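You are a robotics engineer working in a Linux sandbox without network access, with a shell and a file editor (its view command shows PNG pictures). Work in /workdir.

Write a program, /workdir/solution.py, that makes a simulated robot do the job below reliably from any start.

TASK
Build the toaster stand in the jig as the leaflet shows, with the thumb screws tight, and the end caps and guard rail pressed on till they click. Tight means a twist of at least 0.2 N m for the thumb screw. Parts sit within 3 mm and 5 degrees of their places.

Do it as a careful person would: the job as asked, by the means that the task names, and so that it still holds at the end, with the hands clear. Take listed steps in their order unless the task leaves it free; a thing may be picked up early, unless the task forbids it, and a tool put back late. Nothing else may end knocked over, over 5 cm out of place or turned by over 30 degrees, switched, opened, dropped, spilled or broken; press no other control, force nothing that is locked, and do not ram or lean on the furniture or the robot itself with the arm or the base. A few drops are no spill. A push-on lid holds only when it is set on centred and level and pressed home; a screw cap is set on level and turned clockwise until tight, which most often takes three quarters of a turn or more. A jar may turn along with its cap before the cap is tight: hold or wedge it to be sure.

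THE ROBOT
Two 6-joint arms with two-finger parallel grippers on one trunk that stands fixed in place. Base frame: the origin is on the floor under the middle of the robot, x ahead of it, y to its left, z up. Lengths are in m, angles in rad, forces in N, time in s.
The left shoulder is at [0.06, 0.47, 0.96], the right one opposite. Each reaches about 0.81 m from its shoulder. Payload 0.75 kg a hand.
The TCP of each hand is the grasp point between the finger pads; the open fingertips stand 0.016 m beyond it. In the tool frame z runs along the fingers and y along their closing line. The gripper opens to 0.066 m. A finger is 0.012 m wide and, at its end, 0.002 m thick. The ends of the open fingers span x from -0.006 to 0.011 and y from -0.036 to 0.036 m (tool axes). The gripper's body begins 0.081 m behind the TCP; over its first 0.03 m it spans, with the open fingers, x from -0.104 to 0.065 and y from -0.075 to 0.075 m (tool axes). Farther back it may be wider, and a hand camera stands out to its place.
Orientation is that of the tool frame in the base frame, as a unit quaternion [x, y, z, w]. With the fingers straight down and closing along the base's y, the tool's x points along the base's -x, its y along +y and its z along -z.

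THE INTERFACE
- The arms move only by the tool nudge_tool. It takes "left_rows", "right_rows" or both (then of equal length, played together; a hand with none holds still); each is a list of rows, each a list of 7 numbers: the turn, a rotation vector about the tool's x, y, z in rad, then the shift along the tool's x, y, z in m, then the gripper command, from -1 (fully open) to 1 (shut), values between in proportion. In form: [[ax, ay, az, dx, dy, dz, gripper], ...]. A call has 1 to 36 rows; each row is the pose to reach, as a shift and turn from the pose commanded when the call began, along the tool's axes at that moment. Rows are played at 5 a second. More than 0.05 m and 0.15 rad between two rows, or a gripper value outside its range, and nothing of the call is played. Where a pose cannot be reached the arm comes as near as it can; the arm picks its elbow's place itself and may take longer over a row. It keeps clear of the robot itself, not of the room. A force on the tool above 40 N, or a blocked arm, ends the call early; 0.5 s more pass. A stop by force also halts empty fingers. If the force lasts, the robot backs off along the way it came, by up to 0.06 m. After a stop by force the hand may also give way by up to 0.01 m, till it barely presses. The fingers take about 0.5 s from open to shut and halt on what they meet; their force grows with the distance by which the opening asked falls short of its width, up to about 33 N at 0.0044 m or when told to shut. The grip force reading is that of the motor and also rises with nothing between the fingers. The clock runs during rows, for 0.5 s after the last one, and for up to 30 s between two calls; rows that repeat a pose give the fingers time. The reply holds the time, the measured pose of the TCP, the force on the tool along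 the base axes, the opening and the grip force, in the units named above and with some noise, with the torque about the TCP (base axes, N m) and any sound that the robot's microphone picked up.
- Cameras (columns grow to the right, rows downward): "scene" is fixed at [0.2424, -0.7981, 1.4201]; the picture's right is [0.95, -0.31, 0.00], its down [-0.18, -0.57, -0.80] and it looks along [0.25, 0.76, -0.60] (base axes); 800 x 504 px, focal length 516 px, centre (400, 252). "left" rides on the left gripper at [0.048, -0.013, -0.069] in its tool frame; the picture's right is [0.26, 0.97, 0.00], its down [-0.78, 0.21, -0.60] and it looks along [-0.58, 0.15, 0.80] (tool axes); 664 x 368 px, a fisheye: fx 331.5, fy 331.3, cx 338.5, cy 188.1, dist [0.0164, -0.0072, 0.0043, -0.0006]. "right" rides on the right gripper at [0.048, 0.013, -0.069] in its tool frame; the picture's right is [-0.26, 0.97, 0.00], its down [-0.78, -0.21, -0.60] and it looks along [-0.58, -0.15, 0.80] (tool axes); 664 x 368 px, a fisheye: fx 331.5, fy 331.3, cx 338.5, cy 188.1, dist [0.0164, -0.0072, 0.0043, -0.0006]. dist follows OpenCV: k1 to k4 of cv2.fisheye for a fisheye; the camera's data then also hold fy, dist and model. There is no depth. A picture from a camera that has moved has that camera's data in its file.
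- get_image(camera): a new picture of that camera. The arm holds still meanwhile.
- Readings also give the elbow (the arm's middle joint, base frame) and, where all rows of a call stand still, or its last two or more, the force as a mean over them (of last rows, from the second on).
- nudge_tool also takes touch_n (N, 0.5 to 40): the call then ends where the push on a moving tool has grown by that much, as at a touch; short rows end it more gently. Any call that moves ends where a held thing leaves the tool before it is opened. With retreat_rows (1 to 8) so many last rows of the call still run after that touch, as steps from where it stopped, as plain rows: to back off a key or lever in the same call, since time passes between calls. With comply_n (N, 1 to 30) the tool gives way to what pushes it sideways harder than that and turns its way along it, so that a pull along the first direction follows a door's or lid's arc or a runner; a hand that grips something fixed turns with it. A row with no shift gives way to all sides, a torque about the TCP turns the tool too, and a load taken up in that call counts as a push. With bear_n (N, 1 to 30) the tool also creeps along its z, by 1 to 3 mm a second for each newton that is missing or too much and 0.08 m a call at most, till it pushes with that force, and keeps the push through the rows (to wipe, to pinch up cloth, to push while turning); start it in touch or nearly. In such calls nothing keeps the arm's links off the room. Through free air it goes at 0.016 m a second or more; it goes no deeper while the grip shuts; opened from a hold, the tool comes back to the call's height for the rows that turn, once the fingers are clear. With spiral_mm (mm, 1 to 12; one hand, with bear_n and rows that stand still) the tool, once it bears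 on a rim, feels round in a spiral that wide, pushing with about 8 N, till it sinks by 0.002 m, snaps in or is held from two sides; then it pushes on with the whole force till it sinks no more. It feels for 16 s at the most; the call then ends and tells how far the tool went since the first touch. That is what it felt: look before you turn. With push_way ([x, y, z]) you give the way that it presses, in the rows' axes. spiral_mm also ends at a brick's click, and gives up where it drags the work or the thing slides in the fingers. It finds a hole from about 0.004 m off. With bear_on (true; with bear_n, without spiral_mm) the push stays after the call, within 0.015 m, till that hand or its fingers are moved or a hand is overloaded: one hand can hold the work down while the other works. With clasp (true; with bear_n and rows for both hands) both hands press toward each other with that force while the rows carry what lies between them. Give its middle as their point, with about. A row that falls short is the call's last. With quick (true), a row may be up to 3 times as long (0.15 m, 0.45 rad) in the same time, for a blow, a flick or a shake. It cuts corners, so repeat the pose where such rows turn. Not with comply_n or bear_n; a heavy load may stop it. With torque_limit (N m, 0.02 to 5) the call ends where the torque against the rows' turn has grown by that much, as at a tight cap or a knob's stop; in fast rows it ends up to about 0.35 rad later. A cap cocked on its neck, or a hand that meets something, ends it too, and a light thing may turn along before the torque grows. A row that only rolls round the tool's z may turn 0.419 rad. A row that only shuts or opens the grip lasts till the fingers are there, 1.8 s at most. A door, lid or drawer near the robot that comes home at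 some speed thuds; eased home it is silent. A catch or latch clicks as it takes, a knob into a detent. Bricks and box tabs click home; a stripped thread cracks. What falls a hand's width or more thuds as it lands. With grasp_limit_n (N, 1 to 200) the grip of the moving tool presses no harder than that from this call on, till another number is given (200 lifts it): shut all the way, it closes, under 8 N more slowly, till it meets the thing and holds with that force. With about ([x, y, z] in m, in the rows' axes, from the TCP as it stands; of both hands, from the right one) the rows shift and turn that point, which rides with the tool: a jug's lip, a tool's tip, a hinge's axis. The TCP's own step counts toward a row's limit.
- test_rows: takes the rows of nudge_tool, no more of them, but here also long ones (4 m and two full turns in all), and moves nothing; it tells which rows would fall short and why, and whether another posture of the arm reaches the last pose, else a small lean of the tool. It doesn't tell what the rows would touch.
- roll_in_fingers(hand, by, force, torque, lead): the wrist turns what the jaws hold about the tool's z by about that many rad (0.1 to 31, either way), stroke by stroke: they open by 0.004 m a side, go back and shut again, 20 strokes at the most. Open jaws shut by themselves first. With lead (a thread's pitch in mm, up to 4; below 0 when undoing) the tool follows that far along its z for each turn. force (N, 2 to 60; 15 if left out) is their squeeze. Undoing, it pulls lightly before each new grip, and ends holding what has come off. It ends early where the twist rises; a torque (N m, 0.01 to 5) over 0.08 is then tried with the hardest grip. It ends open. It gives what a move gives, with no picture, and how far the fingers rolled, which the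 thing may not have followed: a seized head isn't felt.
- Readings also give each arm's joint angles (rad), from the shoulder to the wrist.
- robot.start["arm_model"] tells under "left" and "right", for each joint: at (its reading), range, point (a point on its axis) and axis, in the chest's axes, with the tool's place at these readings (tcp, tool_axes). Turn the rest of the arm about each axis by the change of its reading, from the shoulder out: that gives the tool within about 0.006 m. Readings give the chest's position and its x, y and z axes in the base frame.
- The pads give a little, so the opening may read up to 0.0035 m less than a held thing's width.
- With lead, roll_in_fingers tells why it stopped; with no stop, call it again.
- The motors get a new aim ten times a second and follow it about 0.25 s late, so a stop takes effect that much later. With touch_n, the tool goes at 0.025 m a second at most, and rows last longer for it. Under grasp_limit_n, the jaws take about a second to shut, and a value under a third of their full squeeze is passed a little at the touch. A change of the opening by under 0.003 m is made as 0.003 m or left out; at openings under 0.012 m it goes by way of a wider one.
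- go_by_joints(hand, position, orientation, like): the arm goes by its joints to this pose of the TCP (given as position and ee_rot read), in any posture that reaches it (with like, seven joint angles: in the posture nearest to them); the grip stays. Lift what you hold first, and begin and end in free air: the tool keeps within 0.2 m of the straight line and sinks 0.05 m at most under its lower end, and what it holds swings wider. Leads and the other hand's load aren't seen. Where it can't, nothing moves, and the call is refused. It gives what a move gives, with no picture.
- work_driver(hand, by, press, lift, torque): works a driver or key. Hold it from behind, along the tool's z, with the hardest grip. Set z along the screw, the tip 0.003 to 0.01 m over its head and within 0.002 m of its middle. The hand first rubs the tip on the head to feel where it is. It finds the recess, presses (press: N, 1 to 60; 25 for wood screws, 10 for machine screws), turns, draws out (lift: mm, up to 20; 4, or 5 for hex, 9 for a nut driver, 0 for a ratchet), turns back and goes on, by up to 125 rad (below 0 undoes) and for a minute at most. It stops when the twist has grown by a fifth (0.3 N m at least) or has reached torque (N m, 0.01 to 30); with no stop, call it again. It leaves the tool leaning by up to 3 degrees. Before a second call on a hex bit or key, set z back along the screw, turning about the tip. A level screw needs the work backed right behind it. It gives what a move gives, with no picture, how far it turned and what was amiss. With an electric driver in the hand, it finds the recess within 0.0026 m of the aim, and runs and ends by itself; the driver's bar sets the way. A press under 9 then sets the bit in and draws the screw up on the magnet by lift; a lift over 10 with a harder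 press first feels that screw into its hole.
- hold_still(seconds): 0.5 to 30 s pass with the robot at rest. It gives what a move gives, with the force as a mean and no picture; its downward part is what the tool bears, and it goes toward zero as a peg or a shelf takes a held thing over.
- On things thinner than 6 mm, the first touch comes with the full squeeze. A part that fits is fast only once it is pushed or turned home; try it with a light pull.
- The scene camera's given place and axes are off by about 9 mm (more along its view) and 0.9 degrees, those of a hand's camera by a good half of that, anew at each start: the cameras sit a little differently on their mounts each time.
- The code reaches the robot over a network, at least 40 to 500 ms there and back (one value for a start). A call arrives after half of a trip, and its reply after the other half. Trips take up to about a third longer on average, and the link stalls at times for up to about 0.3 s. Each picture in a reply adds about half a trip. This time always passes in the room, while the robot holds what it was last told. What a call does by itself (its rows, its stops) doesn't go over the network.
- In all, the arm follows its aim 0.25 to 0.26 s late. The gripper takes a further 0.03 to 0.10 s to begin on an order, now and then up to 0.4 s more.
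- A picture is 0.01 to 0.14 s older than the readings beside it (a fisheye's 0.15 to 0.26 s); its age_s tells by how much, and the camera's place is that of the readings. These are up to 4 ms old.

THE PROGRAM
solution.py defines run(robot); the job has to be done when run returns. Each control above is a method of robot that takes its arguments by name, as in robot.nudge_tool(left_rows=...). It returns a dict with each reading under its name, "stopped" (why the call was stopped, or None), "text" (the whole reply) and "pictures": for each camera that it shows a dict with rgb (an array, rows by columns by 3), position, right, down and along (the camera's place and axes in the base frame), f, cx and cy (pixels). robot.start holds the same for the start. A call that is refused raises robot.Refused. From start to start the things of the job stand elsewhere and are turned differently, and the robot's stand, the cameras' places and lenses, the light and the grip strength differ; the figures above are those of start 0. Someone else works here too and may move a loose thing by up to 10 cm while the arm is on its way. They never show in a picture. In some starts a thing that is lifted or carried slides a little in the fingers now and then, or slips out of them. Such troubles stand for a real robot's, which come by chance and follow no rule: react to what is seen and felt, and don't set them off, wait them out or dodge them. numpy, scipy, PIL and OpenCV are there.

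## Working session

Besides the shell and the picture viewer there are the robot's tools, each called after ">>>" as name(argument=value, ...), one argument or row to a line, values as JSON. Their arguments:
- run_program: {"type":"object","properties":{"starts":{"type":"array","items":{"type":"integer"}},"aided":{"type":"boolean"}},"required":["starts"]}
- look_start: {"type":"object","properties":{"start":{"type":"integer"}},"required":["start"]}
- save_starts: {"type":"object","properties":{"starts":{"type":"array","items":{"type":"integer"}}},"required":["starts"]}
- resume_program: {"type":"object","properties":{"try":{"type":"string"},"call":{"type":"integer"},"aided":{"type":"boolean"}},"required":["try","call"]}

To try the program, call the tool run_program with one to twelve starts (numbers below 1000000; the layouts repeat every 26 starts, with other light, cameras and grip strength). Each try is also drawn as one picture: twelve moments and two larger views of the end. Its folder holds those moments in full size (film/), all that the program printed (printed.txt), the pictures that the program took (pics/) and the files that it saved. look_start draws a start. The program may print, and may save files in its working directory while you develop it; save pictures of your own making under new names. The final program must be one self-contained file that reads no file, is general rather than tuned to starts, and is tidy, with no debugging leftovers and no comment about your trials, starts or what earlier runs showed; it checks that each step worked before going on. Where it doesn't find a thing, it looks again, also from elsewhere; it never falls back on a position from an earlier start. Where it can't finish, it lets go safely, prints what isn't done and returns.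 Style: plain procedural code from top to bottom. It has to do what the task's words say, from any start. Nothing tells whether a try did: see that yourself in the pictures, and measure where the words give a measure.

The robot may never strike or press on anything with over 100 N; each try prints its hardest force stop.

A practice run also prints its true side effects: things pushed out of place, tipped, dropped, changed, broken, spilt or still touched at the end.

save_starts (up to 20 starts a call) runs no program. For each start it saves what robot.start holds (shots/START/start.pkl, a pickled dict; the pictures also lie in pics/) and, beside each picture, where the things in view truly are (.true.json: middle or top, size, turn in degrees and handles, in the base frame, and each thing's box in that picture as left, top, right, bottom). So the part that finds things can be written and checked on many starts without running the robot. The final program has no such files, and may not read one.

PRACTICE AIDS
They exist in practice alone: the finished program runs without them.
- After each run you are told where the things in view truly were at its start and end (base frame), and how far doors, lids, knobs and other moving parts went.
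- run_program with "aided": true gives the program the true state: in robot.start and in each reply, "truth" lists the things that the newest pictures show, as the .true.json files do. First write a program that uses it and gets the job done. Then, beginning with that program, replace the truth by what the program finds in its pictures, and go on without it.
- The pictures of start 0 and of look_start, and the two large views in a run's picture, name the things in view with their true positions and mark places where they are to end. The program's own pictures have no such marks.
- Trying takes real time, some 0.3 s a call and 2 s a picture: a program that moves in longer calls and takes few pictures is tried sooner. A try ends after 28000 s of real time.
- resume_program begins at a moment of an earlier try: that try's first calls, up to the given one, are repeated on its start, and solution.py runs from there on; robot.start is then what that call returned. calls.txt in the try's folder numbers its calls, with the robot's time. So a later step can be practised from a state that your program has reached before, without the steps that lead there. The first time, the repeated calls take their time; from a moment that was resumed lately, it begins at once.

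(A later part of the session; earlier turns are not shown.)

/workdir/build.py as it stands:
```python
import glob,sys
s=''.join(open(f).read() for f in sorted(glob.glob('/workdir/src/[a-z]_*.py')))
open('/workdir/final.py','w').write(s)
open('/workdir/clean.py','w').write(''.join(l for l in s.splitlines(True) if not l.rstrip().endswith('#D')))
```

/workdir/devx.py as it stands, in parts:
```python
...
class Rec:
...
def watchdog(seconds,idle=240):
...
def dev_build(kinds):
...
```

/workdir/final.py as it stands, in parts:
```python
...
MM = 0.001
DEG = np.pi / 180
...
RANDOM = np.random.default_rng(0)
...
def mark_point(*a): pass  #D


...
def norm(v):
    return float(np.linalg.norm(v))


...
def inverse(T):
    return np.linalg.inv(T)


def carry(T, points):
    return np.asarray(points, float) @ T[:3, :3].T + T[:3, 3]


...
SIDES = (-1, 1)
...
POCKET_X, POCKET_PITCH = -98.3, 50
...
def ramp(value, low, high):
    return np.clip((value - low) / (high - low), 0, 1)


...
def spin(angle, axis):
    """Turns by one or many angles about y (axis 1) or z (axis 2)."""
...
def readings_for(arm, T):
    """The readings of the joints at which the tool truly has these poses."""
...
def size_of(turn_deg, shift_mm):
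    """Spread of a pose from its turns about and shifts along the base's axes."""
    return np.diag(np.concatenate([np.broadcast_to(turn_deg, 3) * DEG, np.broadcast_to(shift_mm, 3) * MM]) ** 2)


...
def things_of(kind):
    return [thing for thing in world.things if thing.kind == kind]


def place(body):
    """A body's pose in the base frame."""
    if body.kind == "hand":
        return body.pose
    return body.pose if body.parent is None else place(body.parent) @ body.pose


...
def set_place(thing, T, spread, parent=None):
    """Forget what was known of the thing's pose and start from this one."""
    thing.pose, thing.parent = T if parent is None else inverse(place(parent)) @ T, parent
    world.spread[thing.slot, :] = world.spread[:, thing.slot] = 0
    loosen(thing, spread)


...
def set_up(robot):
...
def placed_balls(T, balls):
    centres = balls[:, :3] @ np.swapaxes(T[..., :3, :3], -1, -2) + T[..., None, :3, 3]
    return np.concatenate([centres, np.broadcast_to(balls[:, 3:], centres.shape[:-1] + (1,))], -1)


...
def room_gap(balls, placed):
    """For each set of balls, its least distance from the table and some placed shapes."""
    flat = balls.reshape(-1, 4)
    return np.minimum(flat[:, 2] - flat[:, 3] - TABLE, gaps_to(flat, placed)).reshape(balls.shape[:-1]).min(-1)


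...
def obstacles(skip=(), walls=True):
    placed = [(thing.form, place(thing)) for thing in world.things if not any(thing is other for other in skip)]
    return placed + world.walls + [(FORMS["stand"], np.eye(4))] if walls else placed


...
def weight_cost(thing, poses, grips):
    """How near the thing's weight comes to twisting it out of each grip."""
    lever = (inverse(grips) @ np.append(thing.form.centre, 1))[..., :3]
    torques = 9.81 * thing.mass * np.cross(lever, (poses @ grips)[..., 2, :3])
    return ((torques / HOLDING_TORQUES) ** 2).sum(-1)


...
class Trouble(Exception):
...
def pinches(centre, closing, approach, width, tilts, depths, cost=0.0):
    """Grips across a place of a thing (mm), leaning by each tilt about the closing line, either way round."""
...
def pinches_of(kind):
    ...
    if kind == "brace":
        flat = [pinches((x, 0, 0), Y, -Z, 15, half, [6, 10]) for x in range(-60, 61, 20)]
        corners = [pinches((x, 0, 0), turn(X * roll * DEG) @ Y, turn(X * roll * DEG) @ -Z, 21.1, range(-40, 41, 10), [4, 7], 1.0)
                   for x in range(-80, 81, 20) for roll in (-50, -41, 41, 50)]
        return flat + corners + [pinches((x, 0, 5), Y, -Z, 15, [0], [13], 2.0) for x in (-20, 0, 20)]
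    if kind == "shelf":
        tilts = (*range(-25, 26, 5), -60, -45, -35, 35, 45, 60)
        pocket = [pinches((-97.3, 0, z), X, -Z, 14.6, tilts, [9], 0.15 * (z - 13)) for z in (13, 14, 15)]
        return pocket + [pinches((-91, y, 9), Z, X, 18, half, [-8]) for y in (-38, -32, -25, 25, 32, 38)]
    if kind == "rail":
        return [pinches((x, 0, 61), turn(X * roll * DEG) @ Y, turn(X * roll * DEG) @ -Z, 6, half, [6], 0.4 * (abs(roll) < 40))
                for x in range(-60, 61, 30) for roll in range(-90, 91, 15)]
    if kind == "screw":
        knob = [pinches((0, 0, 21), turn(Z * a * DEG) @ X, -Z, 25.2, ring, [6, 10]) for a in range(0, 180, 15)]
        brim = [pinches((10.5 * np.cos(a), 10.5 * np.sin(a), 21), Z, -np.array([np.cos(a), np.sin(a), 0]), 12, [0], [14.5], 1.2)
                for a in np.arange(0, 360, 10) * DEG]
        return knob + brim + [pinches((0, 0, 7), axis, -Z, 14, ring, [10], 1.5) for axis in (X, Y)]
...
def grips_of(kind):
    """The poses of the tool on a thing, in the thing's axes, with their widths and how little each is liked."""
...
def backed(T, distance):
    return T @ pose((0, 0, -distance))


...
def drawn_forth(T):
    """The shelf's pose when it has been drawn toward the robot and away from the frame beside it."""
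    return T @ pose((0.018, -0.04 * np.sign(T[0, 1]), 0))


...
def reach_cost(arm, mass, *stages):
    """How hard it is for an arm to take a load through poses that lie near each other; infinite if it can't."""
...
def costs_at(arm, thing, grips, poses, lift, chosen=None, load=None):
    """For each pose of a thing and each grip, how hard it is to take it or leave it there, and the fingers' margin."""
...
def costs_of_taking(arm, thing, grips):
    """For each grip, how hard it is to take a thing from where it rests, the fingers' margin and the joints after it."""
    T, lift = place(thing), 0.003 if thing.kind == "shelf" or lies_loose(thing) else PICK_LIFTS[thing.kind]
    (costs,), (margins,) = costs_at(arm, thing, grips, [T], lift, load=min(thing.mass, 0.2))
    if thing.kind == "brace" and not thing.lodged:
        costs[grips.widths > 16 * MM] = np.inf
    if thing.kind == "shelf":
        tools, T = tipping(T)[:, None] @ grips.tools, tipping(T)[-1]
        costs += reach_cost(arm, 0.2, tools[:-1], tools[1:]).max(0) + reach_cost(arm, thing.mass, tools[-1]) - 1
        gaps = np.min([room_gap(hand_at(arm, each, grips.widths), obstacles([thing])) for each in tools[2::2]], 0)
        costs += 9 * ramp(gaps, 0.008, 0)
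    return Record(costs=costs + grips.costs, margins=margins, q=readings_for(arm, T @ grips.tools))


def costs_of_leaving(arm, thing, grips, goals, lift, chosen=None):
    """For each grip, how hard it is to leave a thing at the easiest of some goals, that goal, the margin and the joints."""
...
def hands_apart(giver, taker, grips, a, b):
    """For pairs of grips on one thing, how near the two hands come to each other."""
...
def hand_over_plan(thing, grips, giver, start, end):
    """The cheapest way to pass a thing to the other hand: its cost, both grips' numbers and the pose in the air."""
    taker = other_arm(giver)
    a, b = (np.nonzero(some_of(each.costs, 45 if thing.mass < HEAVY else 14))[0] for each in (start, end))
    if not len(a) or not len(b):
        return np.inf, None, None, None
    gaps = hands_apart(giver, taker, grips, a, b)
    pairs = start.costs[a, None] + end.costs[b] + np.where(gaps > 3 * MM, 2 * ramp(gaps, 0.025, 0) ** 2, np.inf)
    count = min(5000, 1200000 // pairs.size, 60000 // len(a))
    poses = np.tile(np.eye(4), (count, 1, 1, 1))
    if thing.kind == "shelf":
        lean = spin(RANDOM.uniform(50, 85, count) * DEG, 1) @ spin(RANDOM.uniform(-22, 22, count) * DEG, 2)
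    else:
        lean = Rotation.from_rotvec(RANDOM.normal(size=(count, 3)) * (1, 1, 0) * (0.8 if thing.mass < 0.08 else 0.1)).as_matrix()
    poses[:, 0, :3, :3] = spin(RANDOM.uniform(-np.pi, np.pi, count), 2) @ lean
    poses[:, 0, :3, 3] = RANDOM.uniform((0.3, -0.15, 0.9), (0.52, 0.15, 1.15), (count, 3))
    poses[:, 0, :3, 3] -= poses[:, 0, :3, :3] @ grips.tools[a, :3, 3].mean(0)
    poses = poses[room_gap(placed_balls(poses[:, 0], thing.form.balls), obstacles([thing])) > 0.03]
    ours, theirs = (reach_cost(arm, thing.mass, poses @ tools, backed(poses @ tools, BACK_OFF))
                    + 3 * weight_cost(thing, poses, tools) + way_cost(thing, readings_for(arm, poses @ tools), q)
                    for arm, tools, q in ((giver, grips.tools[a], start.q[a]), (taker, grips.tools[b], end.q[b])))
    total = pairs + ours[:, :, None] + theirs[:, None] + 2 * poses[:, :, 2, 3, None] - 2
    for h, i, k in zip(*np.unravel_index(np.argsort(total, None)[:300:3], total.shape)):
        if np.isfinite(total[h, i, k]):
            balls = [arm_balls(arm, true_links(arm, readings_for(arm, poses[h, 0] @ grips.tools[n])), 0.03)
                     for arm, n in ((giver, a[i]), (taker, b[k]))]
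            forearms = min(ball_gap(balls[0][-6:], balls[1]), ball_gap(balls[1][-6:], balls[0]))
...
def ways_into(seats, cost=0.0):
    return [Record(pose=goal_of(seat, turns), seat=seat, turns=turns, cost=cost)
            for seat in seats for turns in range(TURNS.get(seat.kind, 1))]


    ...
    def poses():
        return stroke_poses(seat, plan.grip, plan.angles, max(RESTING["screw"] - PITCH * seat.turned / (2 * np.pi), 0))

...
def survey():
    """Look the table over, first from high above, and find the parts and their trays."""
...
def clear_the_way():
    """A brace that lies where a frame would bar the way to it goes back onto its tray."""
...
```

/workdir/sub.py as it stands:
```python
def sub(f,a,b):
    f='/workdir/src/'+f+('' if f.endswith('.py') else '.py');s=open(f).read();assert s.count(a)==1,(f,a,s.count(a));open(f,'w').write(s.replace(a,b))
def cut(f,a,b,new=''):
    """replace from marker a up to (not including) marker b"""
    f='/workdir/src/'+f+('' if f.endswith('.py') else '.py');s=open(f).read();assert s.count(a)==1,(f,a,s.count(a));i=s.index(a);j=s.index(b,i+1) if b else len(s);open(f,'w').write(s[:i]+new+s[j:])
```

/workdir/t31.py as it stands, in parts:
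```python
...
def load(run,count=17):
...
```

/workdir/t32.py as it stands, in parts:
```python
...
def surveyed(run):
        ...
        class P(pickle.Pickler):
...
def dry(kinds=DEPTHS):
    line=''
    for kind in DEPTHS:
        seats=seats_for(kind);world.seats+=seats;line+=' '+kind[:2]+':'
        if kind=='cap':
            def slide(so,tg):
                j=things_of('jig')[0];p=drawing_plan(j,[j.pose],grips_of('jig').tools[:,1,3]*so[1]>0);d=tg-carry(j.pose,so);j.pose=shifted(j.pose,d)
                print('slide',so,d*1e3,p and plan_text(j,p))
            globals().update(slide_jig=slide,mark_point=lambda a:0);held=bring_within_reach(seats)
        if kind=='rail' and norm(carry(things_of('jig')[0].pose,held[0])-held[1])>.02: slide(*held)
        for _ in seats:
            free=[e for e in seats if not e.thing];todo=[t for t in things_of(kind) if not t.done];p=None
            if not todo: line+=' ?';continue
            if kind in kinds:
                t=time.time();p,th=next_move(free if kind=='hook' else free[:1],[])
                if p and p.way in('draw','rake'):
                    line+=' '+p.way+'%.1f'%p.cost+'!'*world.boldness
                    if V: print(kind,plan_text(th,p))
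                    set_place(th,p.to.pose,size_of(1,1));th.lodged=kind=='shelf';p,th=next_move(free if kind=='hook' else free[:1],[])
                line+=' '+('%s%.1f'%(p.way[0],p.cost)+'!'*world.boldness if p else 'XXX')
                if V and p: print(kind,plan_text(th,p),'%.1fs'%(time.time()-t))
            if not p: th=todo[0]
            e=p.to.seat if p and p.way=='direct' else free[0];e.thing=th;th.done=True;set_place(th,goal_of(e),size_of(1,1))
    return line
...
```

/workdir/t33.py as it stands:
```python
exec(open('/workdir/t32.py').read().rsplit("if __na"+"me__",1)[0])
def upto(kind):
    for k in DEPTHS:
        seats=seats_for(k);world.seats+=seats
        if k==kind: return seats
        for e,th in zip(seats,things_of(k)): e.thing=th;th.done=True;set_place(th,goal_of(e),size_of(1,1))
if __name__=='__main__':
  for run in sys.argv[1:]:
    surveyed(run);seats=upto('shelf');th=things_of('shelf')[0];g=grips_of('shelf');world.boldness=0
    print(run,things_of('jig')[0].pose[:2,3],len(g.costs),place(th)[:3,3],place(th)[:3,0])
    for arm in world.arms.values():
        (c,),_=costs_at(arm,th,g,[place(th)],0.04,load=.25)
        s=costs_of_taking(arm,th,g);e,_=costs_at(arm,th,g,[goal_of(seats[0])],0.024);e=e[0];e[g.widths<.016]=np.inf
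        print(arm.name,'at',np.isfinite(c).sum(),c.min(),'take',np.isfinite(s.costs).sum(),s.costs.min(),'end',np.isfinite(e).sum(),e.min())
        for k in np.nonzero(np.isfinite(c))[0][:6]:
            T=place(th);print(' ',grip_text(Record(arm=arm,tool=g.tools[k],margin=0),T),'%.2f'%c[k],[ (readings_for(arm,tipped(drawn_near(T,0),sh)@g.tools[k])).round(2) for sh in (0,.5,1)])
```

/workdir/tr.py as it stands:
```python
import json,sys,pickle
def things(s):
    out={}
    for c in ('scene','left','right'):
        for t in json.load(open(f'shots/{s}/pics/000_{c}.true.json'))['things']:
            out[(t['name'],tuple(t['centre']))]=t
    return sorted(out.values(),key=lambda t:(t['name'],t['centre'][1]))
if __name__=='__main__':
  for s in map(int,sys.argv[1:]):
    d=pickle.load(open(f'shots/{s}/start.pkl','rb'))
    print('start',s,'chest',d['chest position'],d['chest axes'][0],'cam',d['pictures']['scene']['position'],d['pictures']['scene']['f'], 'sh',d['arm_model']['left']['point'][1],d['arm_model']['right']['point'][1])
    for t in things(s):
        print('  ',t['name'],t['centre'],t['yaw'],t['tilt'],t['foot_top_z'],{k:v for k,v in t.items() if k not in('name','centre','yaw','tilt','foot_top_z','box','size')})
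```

```bash
cd /workdir; sed -i 's/set_place(th,goal_of(e),size_of(1,1))$/set_place(th,goal_of(e),size_of(1,1),e.base)/' t32.py; python t32.py 033_start86 032_start64 -k=cap | grep -v slide; cat > t36.py <<'E'
exec(open('/workdir/t33.py').read().rsplit("if __na"+"me__",1)[0])
np.set_printoptions(precision=2)
for run in sys.argv[1:]:
  surveyed(run);seats=upto('shelf');th=things_of('shelf')[0];g=grips_of('shelf');world.boldness=0;L,R=world.arms['left'],world.arms['right']
  set_place(th,drawn_forth(place(th)),size_of(1,1));s=costs_of_taking(L,th,g);e=costs_of_leaving(R,th,g,ways_into(seats),0.024)
  def tx(k):
    T=g.tools[k];c=carry(T,(.003,0,-.008 if g.widths[k]>.016 else .009));return 'y%3.0f t%3.0f c%+d'%(c[1]*1e3,np.degrees(np.arcsin(T[1,2])),np.sign(T[1,0]))
  a=np.nonzero(np.isfinite(s.costs))[0];b=np.nonzero(np.isfinite(e.costs))[0];G=hands_apart(L,R,g,a,b)
  print(run,len(a),len(b),(G>.003).sum(),'start',s.costs.min(),'ends',[tx(k)+' %.1f/%d'%(e.costs[k],(G[:,j]>.003).sum()) for j,k in enumerate(b) if (G[:,j]>.003).any()])
  for _ in range(4):
    c,i,k,T=hand_over_plan(th,g,L,s,e)
    print('  ',c,*((tx(i),tx(k),T[:3,3],T[:3,0],readings_for(L,T@g.tools[i]),readings_for(R,T@g.tools[k])) if T is not None else ()))
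E
python t36.py 033_start82 033_start86
```

```text
L8 [ 606 -137]  fr: br: sh: sc: ca: d2.5 l10.4 d2.2 d3.1 ra: ho: 12s
L12 [ 653 -185]  fr: br: sh: sc: ca: d3.1 l8.1 d2.4 d3.0 ra: ho: ? ? 16s
033_start82 14 6 69 start 0.3230753626400863 ends ['y-38 t 15 c-1 1.3/14', 'y-38 t 15 c+1 1.3/14', 'y-32 t 15 c-1 1.3/14', 'y-32 t 15 c+1 1.3/14', 'y-25 t 15 c-1 1.4/4', 'y-25 t 15 c+1 1.4/9']
   inf
   12.352716578263564 y -0 t-15 c+1 y-25 t 15 c-1 [ 0.36 -0.09  0.92] [ 0.31  0.38 -0.87] [ 1.04  0.42  1.61  1.98  0.25 -0.89] [ 0.73  0.16  1.62  0.36  1.1  -2.38]
   inf
   12.921833183032906 y  0 t-25 c+1 y-32 t 15 c-1 [0.32 0.04 0.95] [ 0.27  0.6  -0.76] [0.89 0.19 1.65 0.89 0.76 0.13] [ 0.85  0.19  1.69  0.78  0.76 -2.1 ]
033_start86 11 24 54 start 0.36029284188805466 ends ['y-38 t-15 c+1 1.5/5', 'y-38 t  0 c-1 0.9/11', 'y-38 t  0 c+1 0.9/11', 'y-32 t-15 c+1 1.5/1', 'y-32 t  0 c-1 0.8/6', 'y-32 t  0 c+1 0.9/8', 'y-25 t  0 c+1 0.8/1', 'y 32 t  0 c-1 1.6/1', 'y 38 t  0 c-1 1.8/5', 'y 38 t  0 c+1 1.6/5']
   inf
   inf
   inf
   inf
```

```bash
cd /workdir; cat > t42.py <<'E'
exec(open('/workdir/t33.py').read().rsplit("if __na"+"me__",1)[0])
np.set_printoptions(precision=2)
for run in sys.argv[1:]:
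  surveyed(run);seats=upto('shelf');th=things_of('shelf')[0];g=grips_of('shelf');world.boldness=0;L,R=world.arms['left'],world.arms['right']
  set_place(th,drawn_forth(place(th)),size_of(1,1));s=costs_of_taking(L,th,g);e=costs_of_leaving(R,th,g,ways_into(seats),0.024)
  a=np.argsort(s.costs)[:8];b=np.nonzero(np.isfinite(e.costs))[0];G=hands_apart(L,R,g,a,b);b=b[(G>.005).any(0)][:6];G=hands_apart(L,R,g,a,b)
  n=40000;P=RANDOM.uniform((.22,-.25,.85,-90,35,-25),(.55,.25,1.25,180,90,25),(n,6));T=np.tile(np.eye(4),(n,1,1,1))
  T[:,0,:3,:3]=spin(P[:,3]*DEG,2)@spin(P[:,4]*DEG,1)@spin(P[:,5]*DEG,2);T[:,0,:3,3]=P[:,:3]-T[:,0,:3,:3]@g.tools[a,:3,3].mean(0)
  o,t=(reach_cost(arm,.5,T@x,backed(T@x,.04))+3*weight_cost(th,T,x) for arm,x in ((L,g.tools[a]),(R,g.tools[b])))
  c=(o[:,:,None]+t[:,None]+np.where(G>.005,0,np.inf)).min((1,2));ok=np.nonzero(np.isfinite(c))[0];ok=ok[room_gap(placed_balls(T[ok,0],th.form.balls),obstacles([th]))>.03]
  print(run,np.isfinite(o).any(1).sum(),np.isfinite(t).any(1).sum(),np.isfinite(c).sum(),len(ok),np.sort(c[ok])[[0,10]]);best=ok[np.argsort(c[ok])[:60]];print(np.percentile(P[best],[5,50,95],axis=0))
E
python t42.py 033_start82 033_start86 032_start64 032_start62
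```

```text
033_start82 8000 5941 303 20 [2.83 3.69]
[[  0.23  -0.05   0.99  35.55  38.99 -21.52]
 [  0.26   0.01   1.04  55.43  45.56  -0.08]
 [  0.3    0.07   1.08  91.9   59.97  19.23]]
033_start86 8315 6221 520 41 [2.35 3.2 ]
[[  0.22  -0.09   0.99  30.88  35.78 -22.49]
 [  0.25  -0.     1.04  62.61  49.37  -0.96]
 [  0.29   0.05   1.1   96.84  68.98  16.38]]
032_start64 9314 6778 621 70 [2.15 3.14]
[[  0.22  -0.08   0.97  31.18  36.5  -23.13]
 [  0.25  -0.02   1.04  70.56  46.97  -1.93]
 [  0.32   0.05   1.1  109.71  66.2   17.6 ]]
032_start62 8866 9237 994 151 [1.72 2.51]
[[  0.22  -0.1    1.    55.79  38.41 -19.27]
 [  0.26  -0.03   1.06  98.76  53.23   2.08]
 [  0.33   0.04   1.12 129.98  85.    20.77]]
```

```bash
cd /workdir; cat > e1.py <<'E'
from sub import *
cut('j_grasp','    poses = np.tile(np.eye(4), (count, 1, 1, 1))','    poses[:, 0, :3, 3] -= ','''    poses = np.tile(np.eye(4), (count, 1, 1, 1))
    if thing.kind == "shelf":
        yaws, leans, rolls = RANDOM.uniform((25, 48, -22), (120, 80, 22), (count, 3)).T * DEG
        poses[:, 0, :3, :3] = spin(giver.sign * yaws, 2) @ spin(leans, 1) @ spin(rolls, 2)
        poses[:, 0, :3, 3] = RANDOM.uniform((0.24, -0.09, 0.96), (0.35, 0.09, 1.13), (count, 3))
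    else:
        leans = Rotation.from_rotvec(RANDOM.normal(size=(count, 3)) * (1, 1, 0) * (0.8 if thing.mass < 0.08 else 0.1))
        poses[:, 0, :3, :3] = spin(RANDOM.uniform(-np.pi, np.pi, count), 2) @ leans.as_matrix()
        poses[:, 0, :3, 3] = RANDOM.uniform((0.3, -0.15, 0.9), (0.52, 0.15, 1.15), (count, 3))
''')
E
python e1.py; python build.py; grep -n "sign=" src/*.py | cut -c1-160;  python t32.py 033_start{78..86} 032_start6{1,2,4,6,9} -k=shelf | grep -v slide | awk '{printf "%s %s %s; ", $1,$8,$9}'
cat > solution.py <<'E'
exec(open('/workdir/final.py').read());exec(open('/workdir/devx.py').read())
job=run
def run(robot):
    watchdog(1500);robot=Rec(robot);set_up(robot);survey();mark_point('surveyed');clear_the_way();dev_build(['frame','brace','shelf'])
E
```

```text
src/e_world.py:152:        arm = Record(kind="hand", name=name, sign=sign, shoulder=shoulder, errors=np.zeros(len(ERROR_SIZE)), held=None,
L0 XXX sc:; L1 XXX sc:; L2 XXX sc:; L3 draw2.5 XXX; L4 XXX sc:; L5 XXX sc:; L6 draw2.6 XXX; L7 draw2.6 XXX; L8 draw2.6 XXX; L9 sc: ca:; L10 draw2.6 XXX; L12 draw3.2 XXX; L14 draw2.6 XXX; L17 draw2.6 XXX; 
```

```bash
cd /workdir; sed -i 's/spin(giver.sign \* yaws, 2)/spin(-giver.sign * yaws, 2)/' src/j_grasp.py; python build.py; python t32.py 033_start{78..86} 032_start6{1,2,4,6,9} -k=shelf | grep -v slide | sed -E 's/ \[.*sh://; s/ sc:.*/;/' | tr '\n' ' '
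```

```text
L0 draw2.9 h10.1; L1 draw2.9 h11.4; L2 draw2.7 h9.7; L3 draw2.5 h10.0; L4 draw3.1 h10.3; L5 draw2.8 h10.0; L6 draw2.6 h10.5; L7 draw2.6 h9.8; L8 draw2.6 h9.7; L9 XXX; L10 draw2.6 h9.7; L12 draw3.2 h9.8; L14 draw2.6 h10.4; L17 draw2.6 h11.1; 
```

```bash
cd /workdir; cat > t43.py <<'E'
exec(open('/workdir/t33.py').read().rsplit("if __na"+"me__",1)[0])
np.set_printoptions(precision=3)
for run in ('032_start61','033_start79'):
  surveyed(run);seats=upto('shelf');th=things_of('shelf')[0];g=grips_of('shelf');J=things_of('jig')[0].pose;T=inverse(J)@place(th);print(J[:2,3],T[:3,3],T[:3,0],T[:3,2],(inverse(J)@place(things_of('shelf tray')[0]))[:3,[0,3]].T)
  world.boldness=0
  print([np.isfinite(costs_at(world.arms['left'],th,g,[P],.006,load=.2)[0]).sum() for P in (place(th),drawn_forth(place(th)))],[t.name for t in world.things if t.kind in SMALL and norm(place(t)[:3,3]-place(th)[:3,3])<.2])
E
python t43.py; for n in $(seq 0 25); do python tr.py $n | grep -E "shelf|jig" | sed -E 's/ +/ /g' | cut -c1-70 | tr '\n' '|'; echo; done | sed -n '2p;10p'
```

```text
[ 0.554 -0.042] [-0.052  0.315  0.021] [-0.017  1.    -0.005] [0.003 0.005 1.   ] [[ 1.     0.014  0.002]
 [-0.053  0.309 -0.   ]]
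[np.int64(0), np.int64(48)] []
[ 0.553 -0.038] [-0.081  0.319  0.021] [-0.     1.    -0.003] [0.002 0.003 1.   ] [[ 1.    -0.001 -0.002]
 [-0.081  0.313  0.001]]
[np.int64(4), np.int64(51)] ['hook 28']
 assembly jig [0.553, -0.04, 0.764] -90.0 0 [0.74, 0.788] {}| steel shelf [0.473, 0.272, 0.77] 0.0 0 [0.761, 0.779] {}|
 assembly jig [0.553, -0.04, 0.764] -90.0 0 [0.74, 0.788] {}| steel shelf [0.501, 0.269, 0.77] 1.0 0 [0.761, 0.779] {}|
```

```bash
cd /workdir; cat > e1.py <<'E'
from sub import *
sub('j_grasp','''        return pocket + [pinches((-91''','''        pocket += [pinches((-97.3, y * POCKET_PITCH, 13), X, -Z, 14.6, (-35, -25, 25, 35), [9]) for y in SIDES]
        return pocket + [pinches((-91''')
sub('j_grasp','''        costs += 9 * ramp(gaps, 0.008, 0)
''','''        costs += np.where(abs(grips.tools[:, 1, 3]) < POCKET_PITCH / 2 * MM, 9 * ramp(gaps, 0.008, 0), np.inf)
''')
E
python e1.py; python build.py; python t32.py 033_start{78,79,86} 032_start6{1,4} -k=shelf -v | grep -v slide | sed -E 's/ \[.*sh://; s/ sc:.*/;/' | cut -c1-60| grep -v "hand over"; python - <<'E'
import json
for s in range(26):
    o={}
    for c in ('scene','left','right'):
        for t in json.load(open(f'/workdir/shots/{s}/pics/000_{c}.true.json'))['things']: o[(t['name'],tuple(t['centre']))]=t
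    j=[t for t in o.values() if t['name']=='assembly jig'][0]['centre']
    f=lambda n:[(round((t['centre'][0]-j[0])*1e3),round((t['centre'][1]-j[1])*1e3),round(t['yaw'])) for t in o.values() if t['name']==n]
    a=f('steel shelf')+f('guard rail')+sorted(f('side frame'),key=lambda p:p[1])
    if len(a)<4 or any(abs(p[0]-q[0])>8 or abs(p[1]-q[1])>8 for p,q in zip(a,((-80,312),(-80,455),(-85,-435),(-85,-370)))): print(s,a)
E
```

```text
shelf draw 2.94 l t35 az-0 m9 [-97   8  20] -> l t35 az-0 m9
L0 draw2.9 h10.1;
shelf draw 2.89 l t45 az0 m9 [-97   4  23] -> l t45 az0 m9 [
L1 draw2.9 h11.4;
shelf draw 2.63 l t35 az-0 m9 [-97   8  20] -> l t35 az-0 m9
L8 draw2.6 h9.8;
L9 XXX;
shelf draw 3.22 l t45 az-0 m9 [-97   4  23] -> l t45 az-0 m9
L12 draw3.2 h9.9;
3 [(-101, 308, 2), (-105, 451, 2), (-105, -436, 90), (-105, -371, 90)]
4 [(-74, 308, 1), (-76, 451, 1), (-73, -424, 90), (-73, -359, 90)]
9 [(-52, 309, 1), (-54, 452, 1), (-67, -433, 89), (-66, -369, 89)]
11 [(-93, 311, -2), (-87, 454, -2), (-85, -435, 90), (-85, -370, 90)]
12 [(-90, 302, -1), (-89, 445, -1), (-85, -435, 90), (-85, -370, 90)]
14 [(-89, 307, 2), (-93, 450, 2), (-108, -433, 92), (-109, -368, 92)]
15 [(-80, 312, 0), (-80, 455, 0), (-108, -431, 92), (-110, -366, 92)]
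18 [(-66, 305, -3), (-57, 448, -3), (-85, -435, 90), (-85, -370, 90)]
19 [(-80, 312, 0), (-80, 455, 0), (-88, -426, 90), (-88, -361, 90)]
21 [(-99, 309, 0), (-97, 451, 0), (-85, -435, 90), (-85, -370, 90)]
25 [(-80, 312, 0), (-80, 455, 0), (-116, -433, 87), (-112, -368, 87)]
```

```bash
cd /workdir && ls && wc -l src/*.py && cat solution.py
```

```text
L.sh
__pycache__
ba0.py
ba1.pkl
ba1.py
ba2.py
build.py
clean.py
dev.py
devx.py
e1.py
fake.py
final.py
fing.pkl
fing.py
fing2.py
geom.py
kin1.py
kin2.py
lg.py
pics
runs
sheet.py
shots
solution.py
src
src_bak1
src_bak2
src_bak3
src_bak4
start0
sub.py
t1.py
t10.py
t11.py
t12.py
t13.py
t14.py
t15.py
t16.py
t17.py
t18.py
t19.py
t2.py
t20.py
t21.py
t3.py
t30.py
t31.py
t32.py
t33.py
t34.py
t35.py
t36.py
t37.py
t38.py
t39.py
t4.py
t40.py
t41.py
t42.py
t43.py
t5.py
t6.py
t7.py
t8.py
t9.py
tr.py
v
   254 src/a_base.py
   132 src/b_forms.py
   253 src/c_vision.py
   125 src/d_arms.py
   325 src/e_world.py
   217 src/f_plan.py
   154 src/g_move.py
   101 src/h_look.py
   290 src/i_find.py
   362 src/j_grasp.py
    81 src/k_seats.py
   472 src/l_hands.py
   172 src/m_fasten.py
   304 src/z_job.py
  3242 total
exec(open('/workdir/final.py').read());exec(open('/workdir/devx.py').read())
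job=run
def run(robot):
    watchdog(1500);robot=Rec(robot);set_up(robot);survey();mark_point('surveyed');clear_the_way();dev_build(['frame','brace','shelf'])
```

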